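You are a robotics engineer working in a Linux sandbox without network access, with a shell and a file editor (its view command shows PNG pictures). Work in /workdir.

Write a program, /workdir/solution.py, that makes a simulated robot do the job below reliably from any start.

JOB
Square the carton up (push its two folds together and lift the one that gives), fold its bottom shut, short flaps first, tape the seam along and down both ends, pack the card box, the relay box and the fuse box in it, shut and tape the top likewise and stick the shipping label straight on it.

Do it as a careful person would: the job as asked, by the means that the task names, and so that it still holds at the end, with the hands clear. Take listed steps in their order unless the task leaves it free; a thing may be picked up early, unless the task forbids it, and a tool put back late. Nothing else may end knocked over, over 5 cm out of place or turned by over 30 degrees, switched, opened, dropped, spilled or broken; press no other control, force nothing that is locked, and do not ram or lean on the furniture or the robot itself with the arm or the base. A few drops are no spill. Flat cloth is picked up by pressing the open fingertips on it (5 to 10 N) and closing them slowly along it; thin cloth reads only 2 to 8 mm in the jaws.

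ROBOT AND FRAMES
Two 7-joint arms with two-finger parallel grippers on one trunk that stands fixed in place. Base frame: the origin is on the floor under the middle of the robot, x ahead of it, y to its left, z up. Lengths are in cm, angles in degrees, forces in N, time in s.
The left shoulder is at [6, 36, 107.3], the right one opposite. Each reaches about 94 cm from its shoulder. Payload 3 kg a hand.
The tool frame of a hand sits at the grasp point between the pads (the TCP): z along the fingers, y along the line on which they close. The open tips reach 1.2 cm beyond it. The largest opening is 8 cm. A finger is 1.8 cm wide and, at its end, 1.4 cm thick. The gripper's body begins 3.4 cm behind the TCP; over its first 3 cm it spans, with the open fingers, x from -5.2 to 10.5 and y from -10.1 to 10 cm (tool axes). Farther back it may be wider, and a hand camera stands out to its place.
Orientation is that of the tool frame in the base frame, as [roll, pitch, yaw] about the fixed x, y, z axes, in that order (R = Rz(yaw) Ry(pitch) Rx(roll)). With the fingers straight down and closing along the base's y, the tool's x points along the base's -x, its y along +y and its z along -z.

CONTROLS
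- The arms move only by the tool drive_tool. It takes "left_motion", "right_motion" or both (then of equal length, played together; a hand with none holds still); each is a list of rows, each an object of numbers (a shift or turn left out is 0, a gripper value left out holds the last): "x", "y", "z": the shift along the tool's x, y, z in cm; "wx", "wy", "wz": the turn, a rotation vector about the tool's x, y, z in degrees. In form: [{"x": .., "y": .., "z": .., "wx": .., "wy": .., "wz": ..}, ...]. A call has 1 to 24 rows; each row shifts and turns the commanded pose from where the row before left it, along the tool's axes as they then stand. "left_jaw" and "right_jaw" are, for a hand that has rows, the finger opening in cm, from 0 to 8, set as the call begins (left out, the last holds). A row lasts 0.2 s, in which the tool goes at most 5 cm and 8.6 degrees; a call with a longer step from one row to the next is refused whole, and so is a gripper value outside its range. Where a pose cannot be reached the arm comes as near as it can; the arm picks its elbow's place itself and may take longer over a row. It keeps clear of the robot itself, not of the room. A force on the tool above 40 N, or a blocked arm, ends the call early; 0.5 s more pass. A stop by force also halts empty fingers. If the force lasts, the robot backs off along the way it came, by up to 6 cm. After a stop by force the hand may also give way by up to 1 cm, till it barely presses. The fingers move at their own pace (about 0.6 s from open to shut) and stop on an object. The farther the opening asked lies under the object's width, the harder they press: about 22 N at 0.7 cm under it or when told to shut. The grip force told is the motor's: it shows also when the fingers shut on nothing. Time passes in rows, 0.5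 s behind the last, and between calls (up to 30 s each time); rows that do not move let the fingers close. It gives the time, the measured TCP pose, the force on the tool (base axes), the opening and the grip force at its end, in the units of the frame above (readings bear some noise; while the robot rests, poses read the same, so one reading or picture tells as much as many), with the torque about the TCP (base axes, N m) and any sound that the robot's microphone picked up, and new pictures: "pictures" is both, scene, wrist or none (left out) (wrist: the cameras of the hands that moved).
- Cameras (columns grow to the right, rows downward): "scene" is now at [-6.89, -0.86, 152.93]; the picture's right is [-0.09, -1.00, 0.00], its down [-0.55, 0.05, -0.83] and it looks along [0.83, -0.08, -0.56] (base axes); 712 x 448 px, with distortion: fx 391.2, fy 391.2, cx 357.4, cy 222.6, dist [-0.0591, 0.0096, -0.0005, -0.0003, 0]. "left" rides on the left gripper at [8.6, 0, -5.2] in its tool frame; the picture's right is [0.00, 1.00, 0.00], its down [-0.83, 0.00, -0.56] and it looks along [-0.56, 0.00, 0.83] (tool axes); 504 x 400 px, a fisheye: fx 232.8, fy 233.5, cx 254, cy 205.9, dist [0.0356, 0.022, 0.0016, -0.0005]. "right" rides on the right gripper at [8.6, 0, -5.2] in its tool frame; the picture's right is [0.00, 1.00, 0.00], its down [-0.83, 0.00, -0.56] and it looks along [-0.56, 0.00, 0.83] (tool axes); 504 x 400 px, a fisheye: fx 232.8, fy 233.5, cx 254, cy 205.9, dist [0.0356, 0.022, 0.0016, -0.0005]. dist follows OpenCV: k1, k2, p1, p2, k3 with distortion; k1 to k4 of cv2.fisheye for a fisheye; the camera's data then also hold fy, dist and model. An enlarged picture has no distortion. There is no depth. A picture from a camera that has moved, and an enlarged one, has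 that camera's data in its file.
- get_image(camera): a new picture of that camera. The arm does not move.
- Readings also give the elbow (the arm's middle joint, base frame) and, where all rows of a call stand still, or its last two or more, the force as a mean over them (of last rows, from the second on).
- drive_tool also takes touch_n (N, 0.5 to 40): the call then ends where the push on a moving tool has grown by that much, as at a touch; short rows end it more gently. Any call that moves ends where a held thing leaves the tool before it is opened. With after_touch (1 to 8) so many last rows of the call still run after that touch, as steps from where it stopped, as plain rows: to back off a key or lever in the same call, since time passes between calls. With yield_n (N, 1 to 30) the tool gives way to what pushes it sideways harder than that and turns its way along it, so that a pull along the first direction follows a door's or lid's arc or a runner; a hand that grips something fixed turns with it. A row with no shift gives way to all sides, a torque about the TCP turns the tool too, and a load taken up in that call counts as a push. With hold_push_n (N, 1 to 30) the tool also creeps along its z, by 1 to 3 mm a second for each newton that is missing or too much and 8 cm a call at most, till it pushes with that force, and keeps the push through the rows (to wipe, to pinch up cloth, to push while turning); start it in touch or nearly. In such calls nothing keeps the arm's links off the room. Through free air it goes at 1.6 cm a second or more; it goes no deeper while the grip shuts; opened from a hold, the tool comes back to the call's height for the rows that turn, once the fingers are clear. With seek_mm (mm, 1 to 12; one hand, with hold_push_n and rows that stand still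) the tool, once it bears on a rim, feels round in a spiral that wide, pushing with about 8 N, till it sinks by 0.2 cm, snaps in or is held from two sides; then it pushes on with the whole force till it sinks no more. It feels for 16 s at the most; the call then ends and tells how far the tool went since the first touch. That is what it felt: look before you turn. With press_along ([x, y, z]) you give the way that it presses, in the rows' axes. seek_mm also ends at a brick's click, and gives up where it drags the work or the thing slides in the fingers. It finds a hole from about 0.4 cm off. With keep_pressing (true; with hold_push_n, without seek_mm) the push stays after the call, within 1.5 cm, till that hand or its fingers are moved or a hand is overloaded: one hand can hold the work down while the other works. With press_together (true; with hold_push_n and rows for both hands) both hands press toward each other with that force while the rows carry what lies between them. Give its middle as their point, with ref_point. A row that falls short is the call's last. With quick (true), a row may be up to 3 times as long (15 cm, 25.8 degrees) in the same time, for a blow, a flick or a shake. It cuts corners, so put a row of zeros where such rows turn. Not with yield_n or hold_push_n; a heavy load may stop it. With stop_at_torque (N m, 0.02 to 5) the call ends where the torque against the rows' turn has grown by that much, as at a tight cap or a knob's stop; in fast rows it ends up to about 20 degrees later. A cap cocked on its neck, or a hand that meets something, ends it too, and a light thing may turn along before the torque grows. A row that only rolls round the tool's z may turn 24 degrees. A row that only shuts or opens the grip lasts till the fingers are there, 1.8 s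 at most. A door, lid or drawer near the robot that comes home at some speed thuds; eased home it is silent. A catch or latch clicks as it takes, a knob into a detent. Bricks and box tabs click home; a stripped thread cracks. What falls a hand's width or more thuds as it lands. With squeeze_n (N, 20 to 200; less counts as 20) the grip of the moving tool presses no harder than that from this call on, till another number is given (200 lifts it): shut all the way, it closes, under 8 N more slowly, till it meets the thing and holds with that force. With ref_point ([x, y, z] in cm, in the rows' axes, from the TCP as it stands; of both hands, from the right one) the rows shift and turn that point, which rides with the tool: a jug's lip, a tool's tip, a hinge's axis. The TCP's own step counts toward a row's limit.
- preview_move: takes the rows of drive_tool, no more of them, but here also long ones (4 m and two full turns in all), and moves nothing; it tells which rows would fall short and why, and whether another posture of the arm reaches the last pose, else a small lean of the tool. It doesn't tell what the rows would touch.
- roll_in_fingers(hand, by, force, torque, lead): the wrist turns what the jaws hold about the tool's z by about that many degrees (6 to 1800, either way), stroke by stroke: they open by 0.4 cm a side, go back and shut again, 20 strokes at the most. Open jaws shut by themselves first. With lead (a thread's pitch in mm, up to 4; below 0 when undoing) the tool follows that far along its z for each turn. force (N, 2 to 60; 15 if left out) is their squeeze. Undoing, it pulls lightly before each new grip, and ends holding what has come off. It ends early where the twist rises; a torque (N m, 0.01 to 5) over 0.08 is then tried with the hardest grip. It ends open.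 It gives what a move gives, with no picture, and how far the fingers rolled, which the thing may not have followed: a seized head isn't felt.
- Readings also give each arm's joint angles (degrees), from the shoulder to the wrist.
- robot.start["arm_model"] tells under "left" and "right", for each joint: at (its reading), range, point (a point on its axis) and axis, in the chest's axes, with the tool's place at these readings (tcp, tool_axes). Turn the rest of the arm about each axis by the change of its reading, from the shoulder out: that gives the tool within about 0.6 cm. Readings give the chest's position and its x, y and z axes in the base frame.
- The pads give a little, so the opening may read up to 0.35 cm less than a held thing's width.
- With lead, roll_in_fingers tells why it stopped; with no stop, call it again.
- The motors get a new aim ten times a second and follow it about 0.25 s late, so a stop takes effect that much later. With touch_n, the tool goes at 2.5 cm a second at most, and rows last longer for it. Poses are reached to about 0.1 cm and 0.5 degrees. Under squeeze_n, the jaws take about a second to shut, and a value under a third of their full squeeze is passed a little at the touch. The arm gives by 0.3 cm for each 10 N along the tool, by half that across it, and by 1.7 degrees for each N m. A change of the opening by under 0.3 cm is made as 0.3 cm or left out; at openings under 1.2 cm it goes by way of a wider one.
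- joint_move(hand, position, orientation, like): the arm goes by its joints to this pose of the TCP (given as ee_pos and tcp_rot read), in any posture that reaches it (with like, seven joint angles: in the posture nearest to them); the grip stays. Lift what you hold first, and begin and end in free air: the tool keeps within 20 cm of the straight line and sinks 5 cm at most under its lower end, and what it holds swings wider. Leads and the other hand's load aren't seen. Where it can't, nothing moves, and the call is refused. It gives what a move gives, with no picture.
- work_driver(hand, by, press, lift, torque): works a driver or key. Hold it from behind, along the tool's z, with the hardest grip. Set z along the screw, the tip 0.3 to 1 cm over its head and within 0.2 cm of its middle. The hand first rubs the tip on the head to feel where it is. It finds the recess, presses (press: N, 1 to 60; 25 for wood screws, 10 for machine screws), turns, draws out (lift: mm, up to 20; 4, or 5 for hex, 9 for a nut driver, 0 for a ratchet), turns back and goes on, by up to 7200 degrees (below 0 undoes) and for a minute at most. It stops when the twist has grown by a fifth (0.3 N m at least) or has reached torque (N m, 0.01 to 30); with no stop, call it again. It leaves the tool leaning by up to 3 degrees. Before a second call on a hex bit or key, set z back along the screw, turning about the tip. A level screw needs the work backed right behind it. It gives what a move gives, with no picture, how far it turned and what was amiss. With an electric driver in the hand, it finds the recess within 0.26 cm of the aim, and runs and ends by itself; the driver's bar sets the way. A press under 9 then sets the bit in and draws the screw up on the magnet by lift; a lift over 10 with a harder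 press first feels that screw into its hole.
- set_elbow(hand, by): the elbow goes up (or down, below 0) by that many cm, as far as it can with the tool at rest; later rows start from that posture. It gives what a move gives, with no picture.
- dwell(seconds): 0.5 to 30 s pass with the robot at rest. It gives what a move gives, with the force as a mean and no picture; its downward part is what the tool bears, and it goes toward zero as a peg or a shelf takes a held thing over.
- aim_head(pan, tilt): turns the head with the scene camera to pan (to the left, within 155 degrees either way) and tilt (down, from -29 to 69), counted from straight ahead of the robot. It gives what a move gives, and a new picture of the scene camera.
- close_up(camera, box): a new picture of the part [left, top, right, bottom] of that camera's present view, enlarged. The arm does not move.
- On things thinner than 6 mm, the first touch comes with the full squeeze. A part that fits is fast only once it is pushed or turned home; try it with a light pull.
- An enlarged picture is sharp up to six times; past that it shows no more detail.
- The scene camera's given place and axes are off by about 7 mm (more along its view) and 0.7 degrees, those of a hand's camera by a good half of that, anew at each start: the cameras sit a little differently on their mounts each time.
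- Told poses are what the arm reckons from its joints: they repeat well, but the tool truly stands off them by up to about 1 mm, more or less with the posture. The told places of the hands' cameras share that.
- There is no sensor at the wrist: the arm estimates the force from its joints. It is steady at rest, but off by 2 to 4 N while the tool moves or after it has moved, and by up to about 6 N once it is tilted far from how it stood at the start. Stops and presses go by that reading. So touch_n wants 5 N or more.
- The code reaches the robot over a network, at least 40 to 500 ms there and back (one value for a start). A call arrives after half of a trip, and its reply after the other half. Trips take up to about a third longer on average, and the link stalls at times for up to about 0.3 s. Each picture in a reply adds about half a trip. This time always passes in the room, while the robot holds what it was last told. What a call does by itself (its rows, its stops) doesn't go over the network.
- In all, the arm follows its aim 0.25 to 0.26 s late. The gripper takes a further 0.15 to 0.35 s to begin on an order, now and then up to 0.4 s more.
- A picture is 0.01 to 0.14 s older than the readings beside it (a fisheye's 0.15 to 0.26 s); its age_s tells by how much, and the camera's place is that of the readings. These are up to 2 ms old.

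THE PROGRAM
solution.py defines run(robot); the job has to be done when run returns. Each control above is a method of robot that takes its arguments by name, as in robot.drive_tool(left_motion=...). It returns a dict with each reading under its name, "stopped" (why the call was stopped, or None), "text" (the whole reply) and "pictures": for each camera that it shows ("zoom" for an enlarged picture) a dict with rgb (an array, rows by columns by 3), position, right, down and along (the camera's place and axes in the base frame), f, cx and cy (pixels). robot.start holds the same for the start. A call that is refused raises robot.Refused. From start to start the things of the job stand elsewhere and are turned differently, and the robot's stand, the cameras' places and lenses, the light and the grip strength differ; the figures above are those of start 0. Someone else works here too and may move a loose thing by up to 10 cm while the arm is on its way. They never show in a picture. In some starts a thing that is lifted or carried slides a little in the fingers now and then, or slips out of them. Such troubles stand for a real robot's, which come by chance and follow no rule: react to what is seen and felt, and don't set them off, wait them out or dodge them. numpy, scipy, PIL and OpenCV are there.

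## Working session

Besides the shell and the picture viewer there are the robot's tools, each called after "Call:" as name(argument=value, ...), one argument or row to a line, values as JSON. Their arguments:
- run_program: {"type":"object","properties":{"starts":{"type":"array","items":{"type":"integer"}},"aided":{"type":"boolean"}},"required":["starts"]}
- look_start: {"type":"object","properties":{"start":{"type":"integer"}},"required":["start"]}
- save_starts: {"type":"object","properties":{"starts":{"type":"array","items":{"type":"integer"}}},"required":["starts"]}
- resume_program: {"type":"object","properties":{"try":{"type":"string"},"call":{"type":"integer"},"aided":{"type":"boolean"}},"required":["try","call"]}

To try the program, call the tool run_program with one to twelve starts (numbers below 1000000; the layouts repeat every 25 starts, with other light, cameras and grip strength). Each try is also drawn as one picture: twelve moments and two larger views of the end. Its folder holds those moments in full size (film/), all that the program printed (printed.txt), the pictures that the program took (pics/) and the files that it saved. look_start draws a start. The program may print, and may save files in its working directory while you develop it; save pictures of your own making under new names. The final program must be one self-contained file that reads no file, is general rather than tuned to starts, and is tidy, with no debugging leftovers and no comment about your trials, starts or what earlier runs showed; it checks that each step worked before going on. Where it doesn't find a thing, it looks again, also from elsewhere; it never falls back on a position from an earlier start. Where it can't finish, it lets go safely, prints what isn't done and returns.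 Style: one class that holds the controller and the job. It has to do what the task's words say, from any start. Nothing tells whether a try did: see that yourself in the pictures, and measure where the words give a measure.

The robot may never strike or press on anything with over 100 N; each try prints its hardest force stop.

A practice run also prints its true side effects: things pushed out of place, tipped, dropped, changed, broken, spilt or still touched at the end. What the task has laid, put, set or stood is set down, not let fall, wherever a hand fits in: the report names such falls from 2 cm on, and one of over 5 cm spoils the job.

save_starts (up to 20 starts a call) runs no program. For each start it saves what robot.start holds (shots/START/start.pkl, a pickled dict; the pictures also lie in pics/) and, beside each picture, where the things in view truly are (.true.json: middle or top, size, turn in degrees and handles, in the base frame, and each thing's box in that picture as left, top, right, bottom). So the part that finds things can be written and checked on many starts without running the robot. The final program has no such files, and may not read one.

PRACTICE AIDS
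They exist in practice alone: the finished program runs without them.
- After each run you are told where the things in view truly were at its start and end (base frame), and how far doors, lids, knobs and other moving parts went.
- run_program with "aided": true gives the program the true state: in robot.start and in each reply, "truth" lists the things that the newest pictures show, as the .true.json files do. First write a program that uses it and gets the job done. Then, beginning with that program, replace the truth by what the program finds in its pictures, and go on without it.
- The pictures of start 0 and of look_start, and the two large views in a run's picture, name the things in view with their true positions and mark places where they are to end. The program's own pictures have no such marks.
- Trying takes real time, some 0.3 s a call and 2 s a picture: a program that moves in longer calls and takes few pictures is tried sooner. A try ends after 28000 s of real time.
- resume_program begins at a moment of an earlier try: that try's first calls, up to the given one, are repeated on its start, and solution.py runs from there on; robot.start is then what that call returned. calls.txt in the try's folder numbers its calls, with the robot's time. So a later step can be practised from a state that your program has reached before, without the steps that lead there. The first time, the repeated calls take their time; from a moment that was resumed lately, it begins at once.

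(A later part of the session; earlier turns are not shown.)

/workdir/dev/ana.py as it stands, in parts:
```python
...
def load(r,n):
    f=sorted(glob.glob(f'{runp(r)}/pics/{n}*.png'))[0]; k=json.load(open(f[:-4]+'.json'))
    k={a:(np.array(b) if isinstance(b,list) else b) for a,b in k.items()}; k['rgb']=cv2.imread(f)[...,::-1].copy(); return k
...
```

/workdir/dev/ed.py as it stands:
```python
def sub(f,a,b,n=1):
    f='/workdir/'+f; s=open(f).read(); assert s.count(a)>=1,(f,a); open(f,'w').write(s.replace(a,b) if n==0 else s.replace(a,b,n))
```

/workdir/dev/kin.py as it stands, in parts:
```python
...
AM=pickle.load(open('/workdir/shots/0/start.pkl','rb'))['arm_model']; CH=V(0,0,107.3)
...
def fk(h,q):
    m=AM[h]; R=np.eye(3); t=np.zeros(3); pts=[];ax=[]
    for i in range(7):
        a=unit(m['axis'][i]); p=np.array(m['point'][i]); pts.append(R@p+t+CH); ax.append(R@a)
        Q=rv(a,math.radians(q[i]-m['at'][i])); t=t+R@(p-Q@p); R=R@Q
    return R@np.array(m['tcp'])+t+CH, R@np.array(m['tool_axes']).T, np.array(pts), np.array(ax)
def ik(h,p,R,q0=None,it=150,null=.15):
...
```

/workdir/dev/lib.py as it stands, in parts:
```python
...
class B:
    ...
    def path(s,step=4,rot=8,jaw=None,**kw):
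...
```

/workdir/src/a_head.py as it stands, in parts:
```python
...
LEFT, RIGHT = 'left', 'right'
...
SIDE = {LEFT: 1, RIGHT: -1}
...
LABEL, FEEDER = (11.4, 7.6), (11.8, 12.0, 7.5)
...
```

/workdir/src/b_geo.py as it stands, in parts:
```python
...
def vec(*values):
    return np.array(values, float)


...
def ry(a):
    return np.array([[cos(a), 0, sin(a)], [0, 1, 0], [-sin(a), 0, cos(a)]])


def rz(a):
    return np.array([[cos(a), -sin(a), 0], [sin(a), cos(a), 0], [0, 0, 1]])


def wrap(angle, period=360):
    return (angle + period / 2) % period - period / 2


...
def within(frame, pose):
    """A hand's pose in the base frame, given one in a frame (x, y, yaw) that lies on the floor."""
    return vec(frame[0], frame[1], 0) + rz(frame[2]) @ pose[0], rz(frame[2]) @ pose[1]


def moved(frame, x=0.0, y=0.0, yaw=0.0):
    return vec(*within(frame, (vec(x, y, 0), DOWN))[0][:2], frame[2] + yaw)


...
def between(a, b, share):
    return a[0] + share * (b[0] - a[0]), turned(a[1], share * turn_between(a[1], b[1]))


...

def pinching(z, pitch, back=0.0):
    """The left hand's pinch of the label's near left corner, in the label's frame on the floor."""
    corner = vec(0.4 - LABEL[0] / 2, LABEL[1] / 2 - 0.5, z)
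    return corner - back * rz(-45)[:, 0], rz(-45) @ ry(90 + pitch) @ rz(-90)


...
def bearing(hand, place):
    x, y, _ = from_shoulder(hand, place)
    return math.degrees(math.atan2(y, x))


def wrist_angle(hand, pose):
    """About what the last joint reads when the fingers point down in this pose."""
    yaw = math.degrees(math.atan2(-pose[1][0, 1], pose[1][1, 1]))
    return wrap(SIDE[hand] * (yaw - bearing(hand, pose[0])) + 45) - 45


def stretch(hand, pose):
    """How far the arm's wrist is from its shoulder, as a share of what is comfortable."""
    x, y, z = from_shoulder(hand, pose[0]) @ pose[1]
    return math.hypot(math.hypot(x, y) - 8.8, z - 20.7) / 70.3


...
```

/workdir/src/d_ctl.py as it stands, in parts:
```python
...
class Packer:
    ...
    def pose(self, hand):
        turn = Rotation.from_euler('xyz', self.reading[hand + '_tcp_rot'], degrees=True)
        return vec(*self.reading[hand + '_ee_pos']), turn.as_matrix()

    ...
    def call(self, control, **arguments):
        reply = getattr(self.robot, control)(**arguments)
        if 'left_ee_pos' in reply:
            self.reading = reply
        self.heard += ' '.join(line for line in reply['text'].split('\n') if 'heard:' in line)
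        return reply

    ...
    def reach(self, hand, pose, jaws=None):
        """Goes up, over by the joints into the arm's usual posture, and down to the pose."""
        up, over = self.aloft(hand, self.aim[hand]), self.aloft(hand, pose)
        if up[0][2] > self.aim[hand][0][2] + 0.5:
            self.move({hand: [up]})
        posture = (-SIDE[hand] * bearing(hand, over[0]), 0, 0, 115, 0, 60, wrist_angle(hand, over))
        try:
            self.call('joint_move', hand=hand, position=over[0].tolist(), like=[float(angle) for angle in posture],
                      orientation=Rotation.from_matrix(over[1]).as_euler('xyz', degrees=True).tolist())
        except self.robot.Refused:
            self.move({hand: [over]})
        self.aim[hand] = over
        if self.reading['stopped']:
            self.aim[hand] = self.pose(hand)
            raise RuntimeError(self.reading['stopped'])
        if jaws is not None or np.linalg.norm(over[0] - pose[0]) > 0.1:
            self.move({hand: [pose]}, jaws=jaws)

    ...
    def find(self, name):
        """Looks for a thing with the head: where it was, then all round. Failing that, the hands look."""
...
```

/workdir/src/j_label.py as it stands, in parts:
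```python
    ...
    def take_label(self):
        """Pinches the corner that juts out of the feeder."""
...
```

```bash
cd /workdir && cat src/i_pack.py src/j_label.py src/z_run.py; cat dev/hook.py; cat dev/build.py
```

```text
    # ------------------------------------------------------------ packing

    def turn_over(self):
        """Takes the carton by its long walls and rolls it upright."""
        def held(hand, inward, x=2.5, z=TABLE + 12, roll=-180):
            return sideways(hand, vec(x, 0, z), roll, HALF_W + BOARD - inward, 8)

        carton = self.hands_beside(held, 7, 2.5)
        inward = self.close_in(held, carton, 12, 2.5)
        self.together(lambda hand: [held(hand, inward, z=TABLE + 21)], frame=carton, step=2)
        rolls = [(TABLE + 22, roll) for roll in range(-180, 1, 15)] + [(TABLE + 9, 0)]
        self.together(lambda hand: [held(hand, inward, -2.5, z, roll) for z, roll in rolls], frame=self.bench, step=2, turn=6)
        self.together(lambda hand: [held(hand, inward, -2.5, TABLE + 7, 0)], frame=self.bench, step=0.4)
        self.together(lambda hand: [held(hand, -3, -2.5, TABLE + 7, 0)], frame=self.bench, step=0.7)
        self.things['carton'], self.rim, self.angles = self.bench, TOP_RIM, vec(90, 0, 0, 0, 0)
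        self.together(lambda hand: [held(hand, -7, -2.5, TABLE + 28, 0)], frame=self.bench)
        self.find('carton')

    def spread_flaps(self):
        """Bends the long top flaps outward, to make room for the hand."""
        def hooked(hand, y, z, tilt):
            return beside(hand, 0, y, TOP_RIM + z, tilt)

        carton = self.approach('carton', {hand: hooked(hand, 14, 17, 20) for hand in HANDS}, 4)
        for way in (((6.5, 11.7, 15), (6.5, 6.2, 15), (10, 6.2, 10), (13, 4.7, 10), (14.5, 1.7, 10), (14.5, 0, 10)),
                    ((14.5, 5, 10), (16, 14, 10))):
            self.together(lambda hand: [hooked(hand, *station) for station in way], frame=carton, step=2)
        self.expect(-45, 0, -45, 0)

    def packing_grasp(self, name, pose):
        """The grasp and the opening with which the right hand can take a box at this pose to the carton, or None."""
        for flip in (0, 180):
            grasp = vec(0, 0, TABLE + BOXES[name][2] - 0.7), rz(flip) @ DOWN @ ry(16)
            opening = self.free_opening(RIGHT, name, pose, grasp, 0.5)
            if opening:
                return grasp, opening
        return None

    def pack(self, name, x, roll, floor):
        """Sets a box crosswise on the floor height. The hand fills the carton's length, so it rolls to reach x."""
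        def inside(up):
            z = floor + (height - 0.7) * cos(roll) + width / 2 * sin(roll) + up
            return vec(x, 0, z), ry(roll) @ rz(90) @ DOWN @ ry(16)

        _, width, height = BOXES[name]
        for _ in range(4):
            self.shift([name], self.packing_grasp)
            self.park(LEFT)
            if self.take(RIGHT, name, *self.packing_grasp(name, self.things[name])):
                break
        carton = self.things['carton']
        self.lift(RIGHT, 24, step=2.5)
        self.move({RIGHT: [inside(24)]}, carton, step=2.5, turn=6)
        self.move({RIGHT: [inside(1.5)]}, carton, step=1.5, touch=8)
        self.move({RIGHT: [inside(0.2)]}, carton, step=0.5, touch=8)
        self.grip(RIGHT, width + 1)
        del self.things[name]
        self.move({RIGHT: [inside(5)]}, carton, step=1.5)

    def pack_boxes(self):
        """Packs the card box and pushes it to the near end, then stacks the other two in the middle."""
        def pushing(x, z):
            return vec(x, 0, TABLE + z), ry(6) @ rz(90) @ DOWN @ ry(16)

        self.pack('card box', -2.8, 20, TABLE + 0.7)
        self.move({RIGHT: [pushing(0.2, 9), pushing(0.2, 3.3)]}, self.things['carton'], step=1.5, jaws=0)
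        self.grip(RIGHT, 8)
        self.move({RIGHT: [pushing(-1.1, 3.3), pushing(-0.6, 3.3)]}, self.things['carton'], step=0.7)
        self.lift(RIGHT, 24)
        self.pack('relay box', -0.8, 8, TABLE + 0.4)
        self.lift(RIGHT, 20)
        self.pack('fuse box', -1.1, 8, TABLE + 3.2)
        self.lift(RIGHT, 20)
        self.expect(-45, 0, -45, 0)

    # ------------------------------------------------------------ closing

    def fold_top_short_flaps(self):
        """Folds both short flaps in by opening the jaws, and on down as far as the boxes allow."""
        def fork(hand, up):
            return beside(hand, -SIDE[hand] * (HALF_L + 2.3), 0, TOP_RIM + up, 18)

        carton = self.approach('carton', {hand: fork(hand, 14) for hand in (RIGHT, LEFT)}, 0)
        self.together(lambda hand: [fork(hand, 6.2)], frame=carton, step=1.5)
        for jaws in (2, 3.5, 5, 6.5, 8):
            self.together(lambda hand: [fork(hand, 6.2)], frame=carton, jaws=jaws)
        self.together(lambda hand: [fork(hand, -2.1)], frame=carton, step=1)
        self.together(lambda hand: [fork(hand, 14)], frame=carton, step=1.5)
        self.expect(-45, 65, -45, 65)

    def fold_top_long_flaps(self):
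        """The right hand holds the short flaps flat till the left long flap lies on them, then folds the other."""
        def pushing(hand, angles):
            tilt, x = (np.interp(angles[0], (30, 90), (60, 50)), -5) if hand == LEFT else (50, 2)
            return [on_flap(hand, TOP_RIM, angle, tilt, x, np.interp(angle, (-20, 60), (7, 5))) for angle in angles]

        def at(hand, *stations):
            return [beside(hand, -5 if hand == LEFT else 0, y, TOP_RIM + z, tilt) for y, z, tilt in stations]

        carton = self.approach('carton', {RIGHT: at(RIGHT, (1.5, 14, 15))[0], LEFT: at(LEFT, (24, 14, 40))[0]}, 8)
        self.move({RIGHT: at(RIGHT, (1.5, -1, 15))}, carton, step=1)
        self.move({LEFT: at(LEFT, (18, 3.7, 60))}, carton, step=2, jaws=6)
        self.move({LEFT: pushing(LEFT, range(-55, 36, 15))}, carton, step=1)
        self.move({LEFT: pushing(LEFT, range(60, 76, 15))}, carton, step=1)
        self.move({RIGHT: at(RIGHT, (2.5, 5.7, 15), (6, 13.7, 20), (22, 13.7, 35), (18, 3.7, 50))}, carton, step=2)
        self.move({LEFT: pushing(LEFT, [96])}, carton, step=1)
        self.move({RIGHT: pushing(RIGHT, range(-54, 97, 15))}, carton, step=1)
        self.together(lambda hand: pushing(hand, range(81, 5, -15)), frame=carton, step=1.5)
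        self.expect(45, 90, 45, 90)

    # ------------------------------------------------------------ labelling

    def take_label(self):
        """Pinches the corner that juts out of the feeder."""
        z = TABLE + FEEDER[2] + 0.5
        self.find('label')
        label = self.approach('label', {LEFT: pinching(z + 8, 32, 5)}, 2.5)
        self.move({LEFT: [pinching(z, 32, 4)]}, label, step=2)
        if not self.move({LEFT: [pinching(z, 32)]}, label, step=1, touch=10):
            raise RuntimeError('something is in the way of the label')
        self.grip(LEFT, 0)
        self.move({LEFT: [pinching(z + 3, 28, 0.3), pinching(z + 12, 24, 2)]}, label, step=1)

    def label_error(self, spot, slope):
        """How far the label is off the spot (x, y, yaw), when it slopes down to the carton's top by so much."""
        def shapes(trial):
            axes = rz(trial[2]) @ ry(trial[3]) @ rx(trial[4])
            middle = vec(*trial[:2], TOP_RIM + 0.2 + 7.5 * sin(slope))
            return [(placed(sheet_parts(LABEL, vec(0, 0, 0), 0), middle, axes), 'white')]

        guess, hand = (*spot, slope, slope), hand_parts(self.pose(LEFT), 0)
        view = self.zoom(skeleton(grown(shapes(guess)[0][0], 3)))
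        pose, share = refine([view], self.mounts, shapes, guess, (3, 3, 15, 4, 4), (2.5, 1, 0.4), grown(hand, 0.4))
        if share < 0.5:
            raise RuntimeError('the label is not on the carton')
        return vec(*((pose[:3] - spot) @ rz(spot[2]))[:2], pose[2] - spot[2])

    def stick_label(self):
        """Lays the label straight on the left flap, tacks it with the right hand, lets go and rubs it down."""
        def rubbing(x, y, z):
            return tip_at(vec(x, y, top + z), leaning(RIGHT, 25), 0.9)

        top = TOP_RIM + 0.2
        self.take_label()
        frame = spot = moved(self.things['carton'], 0, 4.2)
        self.move({LEFT: [pinching(top + 10, 24)]}, frame, step=2.5)
        for _ in range(3):
            self.move({LEFT: [pinching(top + 6, 24), pinching(top + 2.5, 24)]}, frame, step=1)
            error = self.label_error(spot, 10)
            print(error); lab(self, 'hover')
            if (abs(error) < (0.6, 0.3, 1.2)).all():
                break
            self.lift(LEFT, 3.5, step=1)
            frame = moved(frame, *-error)
        else:
            self.lift(LEFT, -3.5, step=1)
        self.reach(RIGHT, within(spot, rubbing(4.2, -2.5, 5)), 0)
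        z = 0.8 - self.press([RIGHT], lambda _, depth: rubbing(4.2, -2.5, 0.8 - depth), spot, lambda _: -UP, 8, 2)
        self.move({LEFT: [pinching(top + 2.8, 24)] * 3}, frame, jaws=1.3)
        self.move({LEFT: [pinching(top + 2.8, 24, 4)]}, frame, step=0.6)
        self.park(LEFT)
        strokes = [(x, way * y) for x, way in zip(np.linspace(4.2, -4.2, 5), (1, -1, 1, -1, 1)) for y in (-3.3, 3.3)]
        self.move({RIGHT: [rubbing(x, y, z) for x, y in strokes]}, spot, step=0.8)
        self.find('carton')
        print(self.label_error(moved(self.things['carton'], 0, 4.2), 0)); lab(self, 'end')
        if (abs(self.label_error(moved(self.things['carton'], 0, 4.2), 0)) > (3, 1, 5)).any():
            raise RuntimeError('the label is not straight')

    # ------------------------------------------------------------ the whole job

    def steps(self):
        return [('find the things', self.survey), ('square the carton up', self.square_up),
                ('stand it upside down', self.stand_up), ('fold the short bottom flaps', self.fold_short_flaps),
                ('turn the carton lengthwise', self.spin), ('fold the long bottom flaps', self.fold_long_flaps),
                ('tape the bottom', self.tape), ('turn the carton upright', self.turn_over),
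                ('open its top', self.spread_flaps), ('pack the boxes', self.pack_boxes),
                ('fold the short top flaps', self.fold_top_short_flaps),
                ('fold the long top flaps', self.fold_top_long_flaps), ('tape the top', self.tape),
                ('stick the label on', self.stick_label)]

    def work(self):
        for what, step in self.steps():
            step()


def run(robot):
    Packer(robot).work()


# ================= dev hook
AT = {}
import copy, pickle, base64, zlib, time, traceback, sys
np.set_printoptions(precision=2, suppress=True, linewidth=200)
_refine, _search = refine, search
def refine(views, *a, **k):
    r = _refine(views, *a, **k); f = sys._getframe(1)
    print('   fit', f.f_locals.get('name', f.f_code.co_name), '+'.join(v['camera'][0] for v in views), r[0][-4:] if len(r[0]) > 8 else r[0].round(1), '%.2f' % r[1], DEV.err(f.f_locals.get('name'), r[0]))
    mounts = a[0](r[0]) if callable(a[0]) else a[0]; hidden = a[5] if len(a) > 5 else ()
    for j, v in enumerate(views):
        im = np.ascontiguousarray(v['rgb'][..., ::-1])
        for parts, colour in a[1](r[0]):
            eye, axes = eye_of(v, mounts); number, place, axis = edge_points(parts, 0.5); pts = points_of(parts, number, place)
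            nrm = unit(np.cross(parts[number, :, axis], pts - eye)); A, B = (pierced(parts, eye, pts + sd * 0.01 * nrm) for sd in (1, -1))
            for P, col in ((pts[A != B], (0, 0, 255)), (points_of(parts, *outline(v, mounts, parts, colour, 0.3, hidden)[:2]), (0, 255, 0))):
                for u, w in zip(*pixels(v, mounts, P)): cv2.circle(im, (int(np.clip(u, -9, 9999)), int(np.clip(w, -9, 9999))), 1, col, -1)
        cv2.imwrite('fit%03d_%d.jpg' % (DEV.calls, j), im)
    return r
def search(*a, **k):
    r = _search(*a, **k); print('   search', r[0], '%.2f' % r[1]); return r
class Dev(Packer):
    calls = 0; T = {}
    def call(self, control, **a):
        try: r = super().call(control, **a)
        except self.robot.Refused as e:
            print('REFUSED', control, e); raise
        self.calls += 1; AT[self.calls] = copy.deepcopy({k: self.__dict__[k] for k in self.__dict__ if k not in ('robot', 'reading', 'head', 'heard')})
        if control == 'joint_move': AT[self.calls]['aim'][a['hand']] = self.pose(a['hand'])
        for t in r.get('truth') or []: self.T[t['name']] = t
        f = sys._getframe(1); chain = []
        while f:
            if f.f_locals.get('self') is self and f.f_code.co_name not in ('move', 'together', 'work', 'call', '<lambda>', '<genexpr>'): chain.append('%s:%d' % (f.f_code.co_name, f.f_lineno))
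            f = f.f_back
        lines = [l[:230] for l in r['text'].split('\n') if any(k in l for k in ('out of reach', 'leant', 'heard', 'would meet', 'stopped in', 'left the'))]
        if control in ('drive_tool', 'joint_move'):
            hs = [h for h in HANDS if h + '_motion' in a or a.get('hand') == h]
            LOG.write('%d %s %s %s\n' % (self.calls, control[0], '<'.join(chain[:3]), ' | '.join('%s %s F%s M%s w%.2f q%s' % (h[0], self.pose(h)[0].round(1), self.force(h).round(0), r[h + '_moment'], self.opening(h), np.round(r[h + '_joint angles']).astype(int)) for h in hs)) + ''.join('      > %s\n' % l for l in lines)); LOG.flush()
        if r['stopped'] or any('heard' not in l for l in lines): print('  #%d' % self.calls, '<'.join(chain[:2]), r['stopped'] and r['stopped'][:110] or lines)
        return r
    def err(self, name, p):
        t = self.T.get({'gun': 'red tape gun', 'label': 'shipping label'}.get(name, name))
        if not t or len(p) not in (3, 8): return ''
        p = p[:3]
        c, yaw = vec(*t['centre']), t['yaw'] + 90 * (name == 'label')
        if name == 'carton':
            if not self.rim: yaw += 90
            else:
                c = c + 8.67 * min((rz(yaw + 90)[:, 0], rz(yaw - 90)[:, 0]), key=lambda d: np.hypot(*(c + 8.67 * d - p)[:2]))
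        return 'err %s' % vec(*(p - c)[:2], wrap(p[2] - yaw, 180)).round(1)
    def show(self, tag='', cam='scene'):
        self.T.clear(); self.call('get_image', camera=cam); t = self.T.get('carton', {})
        print(tag, ' | '.join('%s F%s' % (self.pose(h)[0].round(1), self.force(h).round(0)) for h in HANDS), self.flaps(), t.get('centre'), t.get('yaw'))
    def flaps(self):
        return ' '.join('%s=%.0f' % (''.join(w[0] for w in n.split()[1:3]), t['now']) for n, t in sorted(self.T.items(), key=lambda i: i[0].split()[-2:]) if 'now' in t)
    def work(self):
        first = 0
        if STATE:
            state = pickle.loads(zlib.decompress(base64.b64decode(STATE))); first = state.pop('stage')
            if 'form' in state:
                f = state.pop('form'); state['rim'], state['angles'] = (None, vec(f[1], 0, 0, 0, 0)) if len(f) == 2 else (f[1], vec(90, *f[2]))
            self.__dict__.update(state)
        for i, (what, step) in list(enumerate(self.steps()))[first:LAST] if EXP is None else [(first, ('exp', lambda: EXP(self)))]:
            t0 = time.time()
            try: self.perform(step) if hasattr(self, 'perform') else step()
            except Exception as e:
                print('FAILED', what, repr(e)[:200], [(f.name, f.lineno) for f in traceback.extract_tb(e.__traceback__)][-4:]); self.call('get_image', camera='scene'); print(self.flaps()); return
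            print('== %d %s: call %d t %.0f real %.0f' % (i, what, self.calls, self.reading.get('clock', 0), time.time() - t0), self.flaps())
            state = {k: v for k, v in self.__dict__.items() if k not in ('robot', 'reading')}
            state.update(stage=i + 1, head={k: (v[..., :0] if k == 'rgb' else v) for k, v in self.head.items() if k != 'image'})
            pickle.dump(state, open('state%d.pkl' % (i + 1), 'wb'))
def run(robot):
    global DEV, LOG
    LOG = open('log.txt', 'w'); DEV = Dev(robot); DEV.work()
    pickle.dump((AT, {k: (v[..., :0] if k == 'rgb' else v) for k, v in DEV.head.items() if k != 'image'}), open('at.pkl', 'wb'))
EXP = None
_likeness = likeness
def likeness(rgb, colour):
    r = _likeness(rgb, colour); f = sys._getframe(1)
    if f.f_code.co_name == 'expect': print('   flap', f.f_locals['there'], r.size, '%.2f' % np.nanmean(r))
    return r
def _gun(self):
    self.T.clear(); self.call('get_image', camera='scene'); t = self.T.get('red tape gun')
    p, R = self.pose(RIGHT); G = R @ (ry(-19.7) @ DOWN).T
    if t: print('   gun centre off', (vec(*t['centre']) - p) @ G + HANDLE, 'handle', (vec(*t['handles'][0]) - p) @ G + HANDLE - (-9.35, -1.68, 0))
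Dev.gun = _gun
def lab(self, s):
    self.T.clear(); self.call('get_image', camera='scene'); t = self.T.get('shipping label', {})
    c = self.things['carton']; p = vec(*t.get('centre', (0, 0, 0))); loc = (p - (*c[:2], 0)) @ rz(c[2])
    print(s, loc.round(1), 'yaw', round(wrap(t.get('yaw', 0) + 90 - c[2], 180), 1), 'tilt', t.get('tilt'), t.get('foot_top_z'), self.force(LEFT).round(0), self.force(RIGHT).round(0), self.opening(LEFT), self.heard); self.heard = ''
    if t: self.zoom([p + (8, 8, 3), p - (8, 8, 3), p + (8, -8, 0), p + (-8, 8, 0)])
#!/usr/bin/env python3
# build.py final | dev [LAST] [RUN STAGE] | exp RUN CALL < snippet (defines EXP(self))
import sys,glob,pickle,zlib,base64,os
src=''.join(open(f).read() for f in sorted(glob.glob('/workdir/src/*.py'))); a=sys.argv
enc=lambda st:base64.b64encode(zlib.compress(pickle.dumps(st))).decode()
run=lambda n:sorted(glob.glob(f'/workdir/runs/{n}*'))[0]
if a[1]=='exp':
    d=run(a[2]); n=int(a[3])
    if os.path.exists(d+'/at.pkl'): at,head=pickle.load(open(d+'/at.pkl','rb')); st=dict(at[n],head=head,stage=0)
    else: st=pickle.load(open(d+'/state1.pkl','rb')); st['calls']=n; del st['aim']
    src+=open('/workdir/dev/hook.py').read()+f'LAST=99\nSTATE={enc(st)!r}\n'+sys.stdin.read(); print('resume',os.path.basename(d),'call',n)
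elif a[1]=='dev':
    last=int(a[2]) if len(a)>2 else 99; s=''
    if len(a)>3:
        d=run(a[3]); st=pickle.load(open(f'{d}/state{a[4]}.pkl','rb')); s=enc(st); print('resume',os.path.basename(d),'call',st['calls'])
    src+=open('/workdir/dev/hook.py').read()+f'LAST={last}\nSTATE={s!r}\n'
open('/workdir/solution.py','w').write(src); compile(src,'s','exec'); print(src.count('\n'),'lines')
```

```bash
cd /workdir && cat dev/kin.py dev/t4.py; ls runs | tail -20; cat dev/ed.py; cat dev/sheet.py dev/last.py dev/log.sh
```

```text
import sys; sys.path.insert(0,'/workdir/dev')
from lib import *
import pickle
AM=pickle.load(open('/workdir/shots/0/start.pkl','rb'))['arm_model']; CH=V(0,0,107.3)
def rv(a,t):
    K=np.array([[0,-a[2],a[1]],[a[2],0,-a[0]],[-a[1],a[0],0]]); return np.eye(3)+math.sin(t)*K+(1-math.cos(t))*K@K
def fk(h,q):
    m=AM[h]; R=np.eye(3); t=np.zeros(3); pts=[];ax=[]
    for i in range(7):
        a=unit(m['axis'][i]); p=np.array(m['point'][i]); pts.append(R@p+t+CH); ax.append(R@a)
        Q=rv(a,math.radians(q[i]-m['at'][i])); t=t+R@(p-Q@p); R=R@Q
    return R@np.array(m['tcp'])+t+CH, R@np.array(m['tool_axes']).T, np.array(pts), np.array(ax)
def ik(h,p,R,q0=None,it=150,null=.15):
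    m=AM[h]; lo,hi=np.array(m['range']).T; q=np.array(m['at'] if q0 is None else q0,float); mid=(lo+hi)/2
    for k in range(it):
        pp,RR,pts,ax=fk(h,q); e=np.r_[p-pp,20*Rot.from_matrix(R@RR.T).as_rotvec()]
        J=np.vstack([np.cross(ax,pp-pts).T,20*ax.T]); Jp=J.T@np.linalg.inv(J@J.T+4*np.eye(6))
        s=(q-mid)/((hi-lo)/2); g=-s**7*(null if k<it-30 else 0)
        dq=np.degrees(Jp@e+(np.eye(7)-np.linalg.pinv(J)@J)@g); dq*=min(1,8/max(1e-9,abs(dq).max())); q=np.clip(q+dq,lo,hi)
        if abs(dq).max()<.01 and np.linalg.norm(e)<.02: break
    pp,RR,pts,ax=fk(h,q); return q,np.linalg.norm(p-pp),ang(R,RR),pts
def show(h,ways,q=None,n=6,tag=''):
    q=np.array(AM[h]['at'] if q is None else q,float)
    for p,R in ways:
        p0,R0=fk(h,q)[:2]; r=Rot.from_matrix(R0.T@R).as_rotvec()
        for j in range(1,n+1): q,e,a,pts=ik(h,p0+(np.array(p)-p0)*j/n,R0@Rot.from_rotvec(r*j/n).as_matrix(),q,it=60 if j<n else 150)
        print(tag,h[0],np.round(p,0),'q',np.round(q).astype(int),'err %.1f %.0f'%(e,a),'elb',np.round(pts[3]).astype(int),'wr',np.round(pts[4]).astype(int))
    return q
import sys,json; sys.path.insert(0,'/workdir/dev')
exec(open('/workdir/src/a_head.py').read()+open('/workdir/src/b_geo.py').read())
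import glob
for s in range(25):
    T={}
    for f in glob.glob(f'/workdir/shots/{s}/pics/*.true.json'):
        for t in json.load(open(f))['things']: T[t['name']]=t
    t=T.get('shipping label')
    if not t: print(s,'none'); continue
    L=vec(*t['centre'][:2],wrap(t['yaw']+90)); M=np.diag([1,-1,1.]); Lm=L*(1,-1,-1)
    print(s,L,'left',*['%.2f'%stretch(LEFT,within(L,pinching(82,32,a))) for a in (-60,-45,-30)],'right',*['%.2f'%stretch(LEFT,within(Lm,pinching(82,32,a))) for a in (-60,-45,-30)])
055_start0
056_start0
057_start0
058_start0
059_start0
060_start0
061_start0
062_start0
063_start0
064_start0
065_start0
066_start0
067_start0
068_start0
069_start0
070_start0
071_start0
072_start0
073_start0
074_start0
def sub(f,a,b,n=1):
    f='/workdir/'+f; s=open(f).read(); assert s.count(a)>=1,(f,a); open(f,'w').write(s.replace(a,b) if n==0 else s.replace(a,b,n))
import sys,cv2,glob,numpy as np,os
# sheet.py RUN cols width name...   (names: prefixes in pics/ or film/)
run=sys.argv[1]; 
if run=='last': run=max(glob.glob('/workdir/runs/*'),key=os.path.getmtime)
else: run=glob.glob(f'/workdir/runs/{run}*')[0]
cols=int(sys.argv[2]); w=int(sys.argv[3]); fs=[]
for n in sys.argv[4:]:
    if n.startswith('fit'): fs+=sorted(glob.glob(f'{run}/{n}*.jpg'))
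    elif n.startswith('f'): fs+=sorted(glob.glob(f'{run}/film/{n[1:]}*.png'))
    else: fs+=[f for f in sorted(glob.glob(f'{run}/pics/{n}*.png')) if not os.path.basename(f).startswith('000') or n.startswith('000')]
ims=[]
for f in fs:
    m=cv2.imread(f); s=w/m.shape[1]; m=cv2.resize(m,None,fx=s,fy=s,interpolation=cv2.INTER_AREA if s<1 else cv2.INTER_CUBIC)
    cv2.putText(m,os.path.basename(f)[:-4],(3,14),0,0.5,(0,255,255),1); ims.append(m)
rows=[]
for i in range(0,len(ims),cols):
    h=max(m.shape[0] for m in ims[i:i+cols]); r=np.zeros((h,w*cols,3),np.uint8)
    for j,m in enumerate(ims[i:i+cols]): r[:m.shape[0],j*w:j*w+m.shape[1]]=m[:,:w]
    rows.append(r)
cv2.imwrite('/workdir/pics/s.png',np.vstack(rows)); print(run,len(ims))
# last.py RUN pattern:n[:width] ... -> pics/s.png, the last n pictures of each pattern side by side
from PIL import Image; import glob,sys
ims=[]
for a in sys.argv[2:]:
    p,n,*w=a.split(':'); fs=sorted(glob.glob(f'/workdir/runs/{sys.argv[1]}*/pics/*{p}.png'))
    for f in (fs[-int(n):] if n[0]!='@' else [fs[-int(n[1:])]]):
        i=Image.open(f); k=int(w[0]) if w else 500; ims.append(i.resize((k,int(k*i.height/i.width)),Image.LANCZOS))
x=y=h=0; P=[]
for i in ims:
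    if x+i.width>1520: x,y,h=0,y+h,0
    P.append((i,x,y)); x+=i.width; h=max(h,i.height)
W=Image.new('RGB',(max(x+i.width for i,x,_ in P),y+h))
for i,x,y in P: W.paste(i,(x,y))
W.save('/workdir/pics/s.png')
#!/bin/bash
# log.sh RUN from to
d=$(ls -d /workdir/runs/$1* | head -1); awk -v a=$2 -v b=$3 '/^[0-9]/{n=$1} n>=a&&n<=b' $d/log.txt | sed -e 's/  */ /g; s/\[ /[/g; s/ \]/]/g; s/\. / /g; s/\.\]/]/g; s/<[a-z_]*:[0-9]*<[a-z_]*:[0-9]* / /' | cut -c1-${4:-200}
```

```bash
cd /workdir && cat runs/073*/log.txt | cut -c1-200; cat runs/074*/log.txt | cut -c1-200; nproc; free -g
```

```text
471 j reach:594<approach:721<EXP:1330 l [ 74.9  10.8 100. ] F[ 0. -2. -2.] M[-0.36, 0.14, 0.25] w6.01 q[-34  47  65 111  38  -5   4]
472 d reach:603<approach:721<EXP:1330 l [74.9 10.8 90.2] F[ 0. -1.  1.] M[-0.18, 0.29, 0.26] w2.51 q[-33  63  65 109  31 -13  -3]
475 d EXP:1331 l [75.6 10.  81.9] F[ 2. -1.  0.] M[-0.17, 0.28, 0.05] w2.51 q[-30  76  63 103  24 -15  -7]
476 d EXP:1331 l [78.2  7.  81.9] F[-1. -2. -1.] M[-0.35, 0.11, 0.32] w2.51 q[-23  76  60  94  26 -12  -5]
477 d EXP:1332 l [78.4  6.9 83.2] F[ 6. -3.  4.] M[-0.43, 0.03, -0.34] w0.12 q[-23  75  60  94  26 -12  -5]
480 d EXP:1333 l [76.8  8.6 94.2] F[ 2. -1. -0.] M[-0.26, 0.33, 0.11] w0.03 q[-41  94  83 108   8 -18 -12]
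481 d EXP:1335 l [ 63.4 -11.9  94.5] F[ 2.  1. -0.] M[-0.24, 0.35, -0.03] w0.03 q[-24  94  82 111   7 -20 -10]
482 d EXP:1335 l [ 63.4 -11.9  87. ] F[2. 0. 1.] M[-0.03, 0.17, 0.1] w0.03 q[-22  99  72 105 -27 -19  18]
485 j reach:594<EXP:1337 r [ 71.5 -18.7 100. ] F[1. 2. 2.] M[-0.24, 0.35, 0.2] w4.99 q[ -3  24  15 101  23  50 -86]
486 d reach:603<EXP:1337 r [ 71.4 -18.8  91.6] F[1. 2. 2.] M[-0.35, 0.2, 0.29] w0.00 q[ -3  30  16 104  24  41 -90]
487 d EXP:1338 r [ 71.4 -18.8  87.1] F[3. 2. 1.] M[-0.3, 0.54, 0.23] w0.00 q[ -4  35  16 104  25  37 -92]
488 d press:621<EXP:1339 r [ 71.4 -18.8  86.5] F[0. 3. 2.] M[-0.5, 0.24, 0.3] w0.00 q[ -3  36  16 104  25  37 -92]
489 d press:621<EXP:1339 r [ 71.4 -18.8  86.3] F[1. 2. 1.] M[-0.52, 0.27, 0.27] w0.00 q[ -3  36  16 104  25  36 -92]
490 d press:621<EXP:1339 r [ 71.4 -18.8  86. ] F[1. 2. 2.] M[-0.43, 0.17, 0.25] w0.00 q[ -3  36  16 104  25  36 -92]
491 d press:621<EXP:1339 r [ 71.4 -18.8  86. ] F[-1.  2.  8.] M[-0.38, 0.26, 0.23] w0.00 q[ -4  36  16 104  25  36 -93]
492 d press:621<EXP:1339 r [ 71.4 -18.8  86. ] F[-0.  4.  9.] M[-0.34, 0.27, 0.2] w0.00 q[ -4  36  16 104  25  36 -93]
495 d EXP:1340 l [ 63.4 -11.9  87.2] F[ 3.  1. -1.] M[-0.4, 0.08, -0.01] w1.33 q[-22  98  72 105 -27 -19  18]
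498 d EXP:1341 l [61.9 -8.2 87.2] F[ 4. -3. -0.] M[-0.25, 0.39, 0.09] w1.33 q[-28  97  70 113 -28 -21  17]
501 d lift:574<EXP:1342 r [ 71.4 -18.8  90.6] F[ 0.  3. -0.] M[-0.21, 0.15, 0.18] w0.00 q[ -4  32  16 104  24  40 -90]
502 d reach:591<visit:608<park:612 l [ 61.9  -8.2 100. ] F[ 3. -0. -2.] M[-0.35, 0.19, -0.09] w1.33 q[-29  78  75 120 -17 -22  25]
503 j reach:594<visit:608<park:612 l [ 42.  52. 110.] F[ 2.  0. -1.] M[-0.07, 0.32, 0.15] w1.33 q[-26 -29   2 143   1  66 -25]
504 d reach:591<visit:608<park:612 r [ 71.4 -18.9 100. ] F[1. 2. 0.] M[-0.47, 0.33, 0.17] w0.00 q[ -5  23  16 102  23  50 -86]
505 j reach:594<visit:608<park:612 r [ 42. -60. 110.] F[2. 1. 0.] M[-0.16, 0.13, 0.13] w0.00 q[-33 -21   0 137   0  64 -34]
471 j reach:594<approach:721<take_label:1222 l [ 73.9   9.8 100. ] F[ 1. -1. -1.] M[-0.28, 0.14, 0.25] w6.01 q[-20  38  48 117  10 -20  51]
472 d reach:603<approach:721<take_label:1222 l [73.9  9.8 90. ] F[ 2. -1.  0.] M[-0.2, 0.36, 0.26] w2.51 q[-16  51  42 114   2 -29  51]
475 d take_label:1223<stick_label:1249 l [74.8  9.3 82. ] F[ 2.  0. -0.] M[-0.2, 0.32, 0.04] w2.51 q[-13  64  40 106  -3 -32  49]
476 d take_label:1224<stick_label:1249 l [78.1  7.  81.9] F[-1. -0. -1.] M[-0.26, 0.08, 0.28] w2.51 q[ -8  67  38  96   0 -27  48]
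477 d grip:577<take_label:1226<stick_label:1249 l [78.2  7.1 82.7] F[-1.  0.  9.] M[-0.48, -0.23, 0.03] w0.47 q[ -9  66  39  96  -1 -28  48]
478 d take_label:1227<stick_label:1249 l [76.5  8.2 94. ] F[ 1. -1. -1.] M[-0.14, 0.16, 0.11] w0.03 q[-18  55  46 109  -2 -32  51]
479 d stick_label:1251 l [70.7 -0.9 94.4] F[ 1. -1. -1.] M[-0.17, 0.16, 0.3] w0.03 q[-11  54  48 112  -2 -33  51]
      > left hand out of reach, approached as far as the arm can: row 5 (row 5: joint 6 at its end (1 is at the shoulder); short by 1.3 cm and 1.0 degrees)
2
               total        used        free      shared  buff/cache   available
Mem:               3           0           3           0           0           3
Swap:              0           0           0
```

```bash
cd /workdir && cat > dev/t5.py <<'E'
import sys,json,glob; sys.path.insert(0,'/workdir/dev')
from kin import *
exec(open('/workdir/src/a_head.py').read()+open('/workdir/src/b_geo.py').read())
def pinch(z,pitch,az,side):
    return vec(0.4 - LABEL[0] / 2, LABEL[1] / 2 - 0.5, z), rz(az) @ ry(90 + pitch) @ rz(side*90)
lo,hi=np.array(AM['left']['range']).T
print(lo,hi)
rng=np.random.default_rng(0)
L=vec(83,3.5,3); C=moved(vec(67.5,-20,-6),0,4.2)
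for az in(-45,-60):
  for side in (-1,1):
    for nm,P in (('feed',within(L,pinch(82,32,az,side))),('cart',within(C,pinch(87,24,az,side)))):
        sols=[]
        for k in range(25):
            q,e,a,pts=ik('left',*P,lo+rng.random(7)*(hi-lo),it=200,null=.3)
            if e<.2 and a<1 and all(abs(q-s).max()>25 for s in sols):
                sols.append(q); print(az,side,nm,q.round().astype(int),'margin %.0f'%np.minimum(q-lo,hi-q).min(),'elb',pts[3].round(),'wr',pts[4].round())
E
python3 dev/t5.py
```

```text
[-164.  -99. -164.    6. -164.  -33. -209.] [164.  99. 164. 174. 164. 179. 119.]
-45 -1 feed [ -19   77   49   71 -147   -4 -185] margin 17 elb [ 38.  41. 109.] wr [70. 25. 92.]
-45 -1 feed [ 20  51   4  85 127  19 -52] margin 37 elb [ 34.  25. 121.] wr [64. 12. 99.]
-45 -1 feed [-116  -68  127   92  142   45  -19] margin 22 elb [ 26.  11. 114.] wr [60. 11. 95.]
-45 -1 feed [ 159  -79 -116   94   31  -23   -9] margin 5 elb [ 38.  41. 110.] wr [59. 11. 94.]
-45 -1 feed [-16  70  46  97  -6 -21  41] margin 12 elb [ 38.  39. 113.] wr [58. 15. 88.]
-45 -1 cart [-92 -60 126 102 156  41 -29] margin 8 elb [ 14.   7. 119.] wr [46. -3. 99.]
-45 -1 cart [ -19   81   67   94 -164   18 -179] margin 0 elb [ 38.  39. 109.] wr [58.  8. 96.]
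-45 -1 cart [ 65  44 -28 100 154  32 -52] margin 10 elb [ 21.  13. 125.] wr [ 49.  -3. 102.]
-45 1 feed [ 150  -89 -117   80 -127    8  -44] margin 10 elb [ 37.  46. 104.] wr [66. 25. 88.]
-45 1 feed [ 161  -74 -125   96   14  -22 -165] margin 3 elb [ 38.  40. 111.] wr [58. 13. 91.]
-45 1 feed [ -9  65  44  74 137  -1  86] margin 27 elb [ 38.  35. 115.] wr [ 68.  16. 100.]
-45 1 feed [ -12   67   38   96  -20  -22 -120] margin 11 elb [ 38.  38. 113.] wr [59. 18. 86.]
-45 1 feed [ -26   83   56   77 -131    2  -31] margin 16 elb [ 38.  44. 107.] wr [68. 25. 89.]
-45 1 feed [-109  -78  116   94  148   51 -190] margin 16 elb [ 23.   9. 110.] wr [59. 11. 94.]
-45 1 feed [  69   76  -61   93  146   50 -193] margin 16 elb [ 24.   9. 111.] wr [59. 11. 95.]
-45 1 cart [ 20  44  22  95 160  21  89] margin 4 elb [ 31.  24. 125.] wr [ 53.  -0. 103.]
-45 1 cart [  98   77  -68  104  160   48 -191] margin 4 elb [  9.   4. 112.] wr [45. -3. 97.]
-45 1 cart [-126  -42  164   98  154   29  119] margin 0 elb [ 24.  15. 126.] wr [ 50.  -2. 102.]
-45 1 cart [ -22   87   71   95 -160   20  -11] margin 4 elb [ 38.  41. 106.] wr [57.  9. 94.]
-60 -1 feed [ -3  57  32  86  88  16 -43] margin 42 elb [ 36.  33. 119.] wr [64. 15. 98.]
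-60 -1 feed [-121  -69  126   91  134   61  -24] margin 30 elb [ 28.  13. 114.] wr [62. 15. 96.]
-60 -1 feed [-26  77  57  95  -9  -5  23] margin 22 elb [ 38.  44. 110.] wr [60. 18. 90.]
-60 -1 feed [ 151  -84 -123   90  -51   -1   58] margin 13 elb [ 37.  45. 106.] wr [62. 22. 87.]
-60 -1 feed [ 155  -76 -123   96   -1   -5   17] margin 9 elb [ 38.  43. 110.] wr [60. 18. 91.]
-60 -1 cart [ -24   99   74   91 -124    9  116] margin 0 elb [ 37.  41. 100.] wr [58. 10. 88.]
-60 -1 cart [ -15   82   63   81 -154   -4 -194] margin 10 elb [ 39.  37. 108.] wr [63. 10. 93.]
-60 -1 cart [ 164  -82 -109  107   16  -22   -5] margin 0 elb [ 39.  37. 109.] wr [47.  1. 96.]
-60 -1 cart [  7  49  37  94 123  17 -74] margin 41 elb [ 33.  28. 123.] wr [ 54.   1. 103.]
-60 -1 cart [-99 -57 128 104 143  56 -32] margin 21 elb [ 17.   8. 120.] wr [ 49.   1. 100.]
-60 -1 cart [ 36  41   1  99 128  33 -57] margin 36 elb [ 27.  20. 126.] wr [ 52.   1. 102.]
-60 -1 cart [-12  74  58 107 -17 -22  35] margin 11 elb [ 38.  36. 112.] wr [48.  4. 91.]
-60 1 feed [  64   75  -62   92  140   66 -199] margin 10 elb [ 26.  11. 111.] wr [62. 15. 95.]
-60 1 feed [ 150  -86 -121   89  -58    1 -117] margin 13 elb [ 37.  46. 105.] wr [62. 23. 86.]
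-60 1 cart [ -11   72   54  106  -25  -22 -134] margin 11 elb [ 38.  35. 112.] wr [49.  5. 90.]
-60 1 cart [  93   73  -67  106  153   65 -199] margin 10 elb [ 12.   5. 113.] wr [48.  1. 98.]
-60 1 cart [ -8  65  60  88 130   2  79] margin 34 elb [ 37.  33. 117.] wr [ 58.   3. 103.]
-60 1 cart [ -19   88   66   86 -133    0  -44] margin 11 elb [ 38.  39. 105.] wr [60. 10. 90.]
```

```bash
cd /workdir && cat > dev/t5.py <<'E'
import sys,json,glob; sys.path.insert(0,'/workdir/dev')
from kin import *
exec(open('/workdir/src/a_head.py').read()+open('/workdir/src/b_geo.py').read())
def pinch(z,pitch,az,side=-1):
    return vec(0.4 - LABEL[0] / 2, LABEL[1] / 2 - 0.5, z), rz(az) @ ry(90 + pitch) @ rz(side*90)
lo,hi=np.array(AM['left']['range']).T
C=moved(vec(67.5,-20,-6),0,4.2)
for s in range(25):
    T={}
    for f in glob.glob(f'/workdir/shots/{s}/pics/*.true.json'):
        for t in json.load(open(f))['things']: T[t['name']]=t
    t=T.get('shipping label')
    if not t: print(s,'none'); continue
    L=vec(*t['centre'][:2],wrap(t['yaw']+90)); out=[]
    for az in (-60,-50):
        q=np.array([10,50,15,90,120,20,-55.]); m=[];E=0
        ways=[within(L,pinch(100,32,az)),within(L,pinch(82,32,az)),within(L,pinch(94,24,az)),within(C,pinch(94,24,az)),within(C,pinch(87,24,az))]
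        for i,(p,R) in enumerate(ways):
            P0=fk('left',q)[:2]
            for j in range(1,5):
                q,e,a,pts=ik('left',*(between(P0,(p,R),j/4) if i else (p,R)),q,it=60,null=.05)
                if i: m.append(np.minimum(q-lo,hi-q).min()); E=max(E,e)
        out.append('az %d str %.2f margin %.0f err %.1f q %s'%(az,stretch(LEFT,ways[1]),min(m),E,q.round().astype(int)))
    print(s,L.round(),*out)
E
python3 dev/t5.py
```

```text
0 [84.  5. 11.] az -60 str 0.84 margin 40 err 0.0 q [ 13  46  30  96 124  21 -69] az -50 str 0.84 margin 18 err 0.0 q [ 37  41   3  98 146  27 -68]
1 [87.  1.  0.] az -60 str 0.91 margin 39 err 0.0 q [ 13  46  30  96 124  21 -69] az -50 str 0.90 margin 18 err 0.0 q [ 30  41  11  97 146  25 -73]
2 [86.  7. 13.] az -60 str 0.86 margin 40 err 0.0 q [ 12  46  30  96 124  21 -70] az -50 str 0.86 margin 18 err 0.0 q [ 35  41   5  97 146  26 -69]
3 [87.  6.  0.] az -60 str 0.89 margin 40 err 0.0 q [ 13  46  29  96 124  22 -69] az -50 str 0.88 margin 18 err 0.0 q [ 30  41  11  97 146  25 -73]
4 [ 90.   4. -28.] az -60 str 1.04 margin 0 err 49.0 q [ 42  99   9   6  31 129  75] az -50 str 1.01 margin 18 err 0.0 q [ 30  41  10  97 146  25 -72]
5 [89.  6. -8.] az -60 str 0.95 margin 35 err 0.0 q [ 14  46  29  96 124  22 -69] az -50 str 0.93 margin 18 err 0.0 q [ 30  41  11  97 146  25 -73]
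6 [88.  2. 35.] az -60 str 0.92 margin 19 err 0.0 q [ 56  43 -21 101 133  42 -48] az -50 str 0.92 margin 13 err 0.0 q [ 75  49 -40 102 148  41 -41]
7 [ 86.  14. -11.] az -60 str 0.90 margin 40 err 0.0 q [ 14  45  28  96 124  22 -68] az -50 str 0.87 margin 18 err 0.0 q [ 30  41  10  97 146  25 -72]
8 [87. -3. -8.] az -60 str 0.95 margin 34 err 0.0 q [ 13  46  29  96 124  21 -69] az -50 str 0.93 margin 18 err 0.0 q [ 30  41  11  97 146  25 -73]
9 [87. -4.  0.] az -60 str 0.94 margin 35 err 0.0 q [ 12  46  30  96 124  21 -70] az -50 str 0.93 margin 18 err 0.0 q [ 30  41  10  97 146  25 -72]
10 [87. 11.  0.] az -60 str 0.88 margin 40 err 0.0 q [ 14  46  29  96 124  22 -69] az -50 str 0.86 margin 18 err 0.0 q [ 30  41  11  97 146  24 -73]
11 [89.  9. 20.] az -60 str 0.89 margin 40 err 0.0 q [ 13  46  30  96 124  21 -69] az -50 str 0.89 margin 18 err 0.0 q [ 42  41  -3  98 146  28 -64]
12 [87.  6.  0.] az -60 str 0.89 margin 40 err 0.0 q [ 13  46  29  96 124  22 -69] az -50 str 0.88 margin 18 err 0.0 q [ 30  41  11  97 146  25 -73]
13 [ 86.  -4. -10.] az -60 str 0.95 margin 34 err 0.0 q [ 13  46  29  96 124  21 -69] az -50 str 0.93 margin 18 err 0.0 q [ 30  41  11  97 146  25 -73]
14 [ 83.  10. -10.] az -60 str 0.86 margin 40 err 0.0 q [ 14  45  28  96 124  22 -68] az -50 str 0.83 margin 18 err 0.0 q [ 30  41  10  97 146  25 -72]
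15 [87.  1.  0.] az -60 str 0.91 margin 39 err 0.0 q [ 13  46  30  96 124  21 -69] az -50 str 0.90 margin 18 err 0.0 q [ 30  41  11  97 146  25 -73]
16 [89. -3.  1.] az -60 str 0.95 margin 33 err 0.0 q [ 13  46  30  96 124  21 -70] az -50 str 0.94 margin 18 err 0.0 q [ 30  41  10  97 146  25 -72]
17 [86. -2.  1.] az -60 str 0.91 margin 38 err 0.0 q [ 13  46  30  96 124  21 -69] az -50 str 0.91 margin 18 err 0.0 q [ 31  41  10  97 146  25 -72]
18 [89. -3. 20.] az -60 str 0.95 margin 29 err 0.0 q [ 15  45  27  96 124  22 -68] az -50 str 0.95 margin 3 err 0.0 q [ 49  41 -11  99 146  31 -59]
19 [87. -5. 20.] az -60 str 0.93 margin 32 err 0.0 q [ 19  43  22  97 125  25 -65] az -50 str 0.94 margin 13 err 0.0 q [ 60  43 -24 100 146  35 -52]
20 [87.  6.  0.] az -60 str 0.89 margin 40 err 0.0 q [ 13  46  29  96 124  22 -69] az -50 str 0.88 margin 18 err 0.0 q [ 30  41  11  97 146  25 -73]
21 [85. 11.  7.] az -60 str 0.84 margin 40 err 0.0 q [ 13  46  30  96 124  21 -69] az -50 str 0.83 margin 18 err 0.0 q [ 30  41  10  97 146  25 -72]
22 [88.  8. 10.] az -60 str 0.88 margin 40 err 0.0 q [ 12  46  30  95 124  21 -70] az -50 str 0.88 margin 18 err 0.0 q [ 31  41   9  97 146  25 -72]
23 [88. -4. 18.] az -60 str 0.94 margin 31 err 0.0 q [ 14  45  28  96 124  22 -68] az -50 str 0.94 margin 18 err 0.0 q [ 50  41 -12  99 146  31 -59]
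24 [ 88.  11. -11.] az -60 str 0.94 margin 37 err 0.0 q [ 14  45  28  96 124  22 -68] az -50 str 0.91 margin 18 err 0.0 q [ 30  41  10  97 146  25 -72]
```

```bash
cd /workdir && cat > /tmp/e.py <<'E'
import sys; sys.path.insert(0,'/workdir/dev')
from ed import sub
sub('src/b_geo.py','''def pinching(z, pitch, back=0.0):
    """The left hand's pinch of the label's near left corner, in the label's frame on the floor."""
    corner = vec(0.4 - LABEL[0] / 2, LABEL[1] / 2 - 0.5, z)
    return corner - back * rz(-45)[:, 0], rz(-45) @ ry(90 + pitch) @ rz(-90)
''','''def pinching(heading, z, pitch, back=0.0):
    """The left hand's pinch of the label's near left corner, in the label's frame on the floor."""
    corner = vec(0.4 - LABEL[0] / 2, LABEL[1] / 2 - 0.5, z)
    return corner - back * rz(heading)[:, 0], rz(heading) @ ry(90 + pitch) @ rz(-90)
''')
sub('src/b_geo.py','''def stretch(hand, pose):''','''def usual_posture(hand, pose):
    """Joint angles that leave the joints free to go on from the pose, with the fingers down or for the label."""
    if pose[1][2, 2] > -0.6:
        return 10, 50, 15, 90, 120, 20, -55
    return -SIDE[hand] * bearing(hand, pose[0]), 0, 0, 115, 0, 60, wrist_angle(hand, pose)


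def stretch(hand, pose):''')
sub('src/d_ctl.py','''        posture = (-SIDE[hand] * bearing(hand, over[0]), 0, 0, 115, 0, 60, wrist_angle(hand, over))
        try:
            self.call('joint_move', hand=hand, position=over[0].tolist(), like=[float(angle) for angle in posture],
''','''        try:
            self.call('joint_move', hand=hand, position=over[0].tolist(), like=vec(*usual_posture(hand, over)).tolist(),
''')
s=open('/workdir/src/j_label.py').read()
s=s.replace('def take_label(self):','def take_label(self, heading):').replace("        self.find('label')\n",'').replace('pinching(','pinching(heading, ')
s=s.replace("        self.take_label()\n","        self.find('label')\n        heading = max(-60, -72 - self.things['label'][2])\n        self.take_label(heading)\n")
open('/workdir/src/j_label.py','w').write(s)
E
python3 /tmp/e.py; python3 dev/build.py dev 14 071 13
```

```text
resume 071_start0 call 469
1393 lines
```

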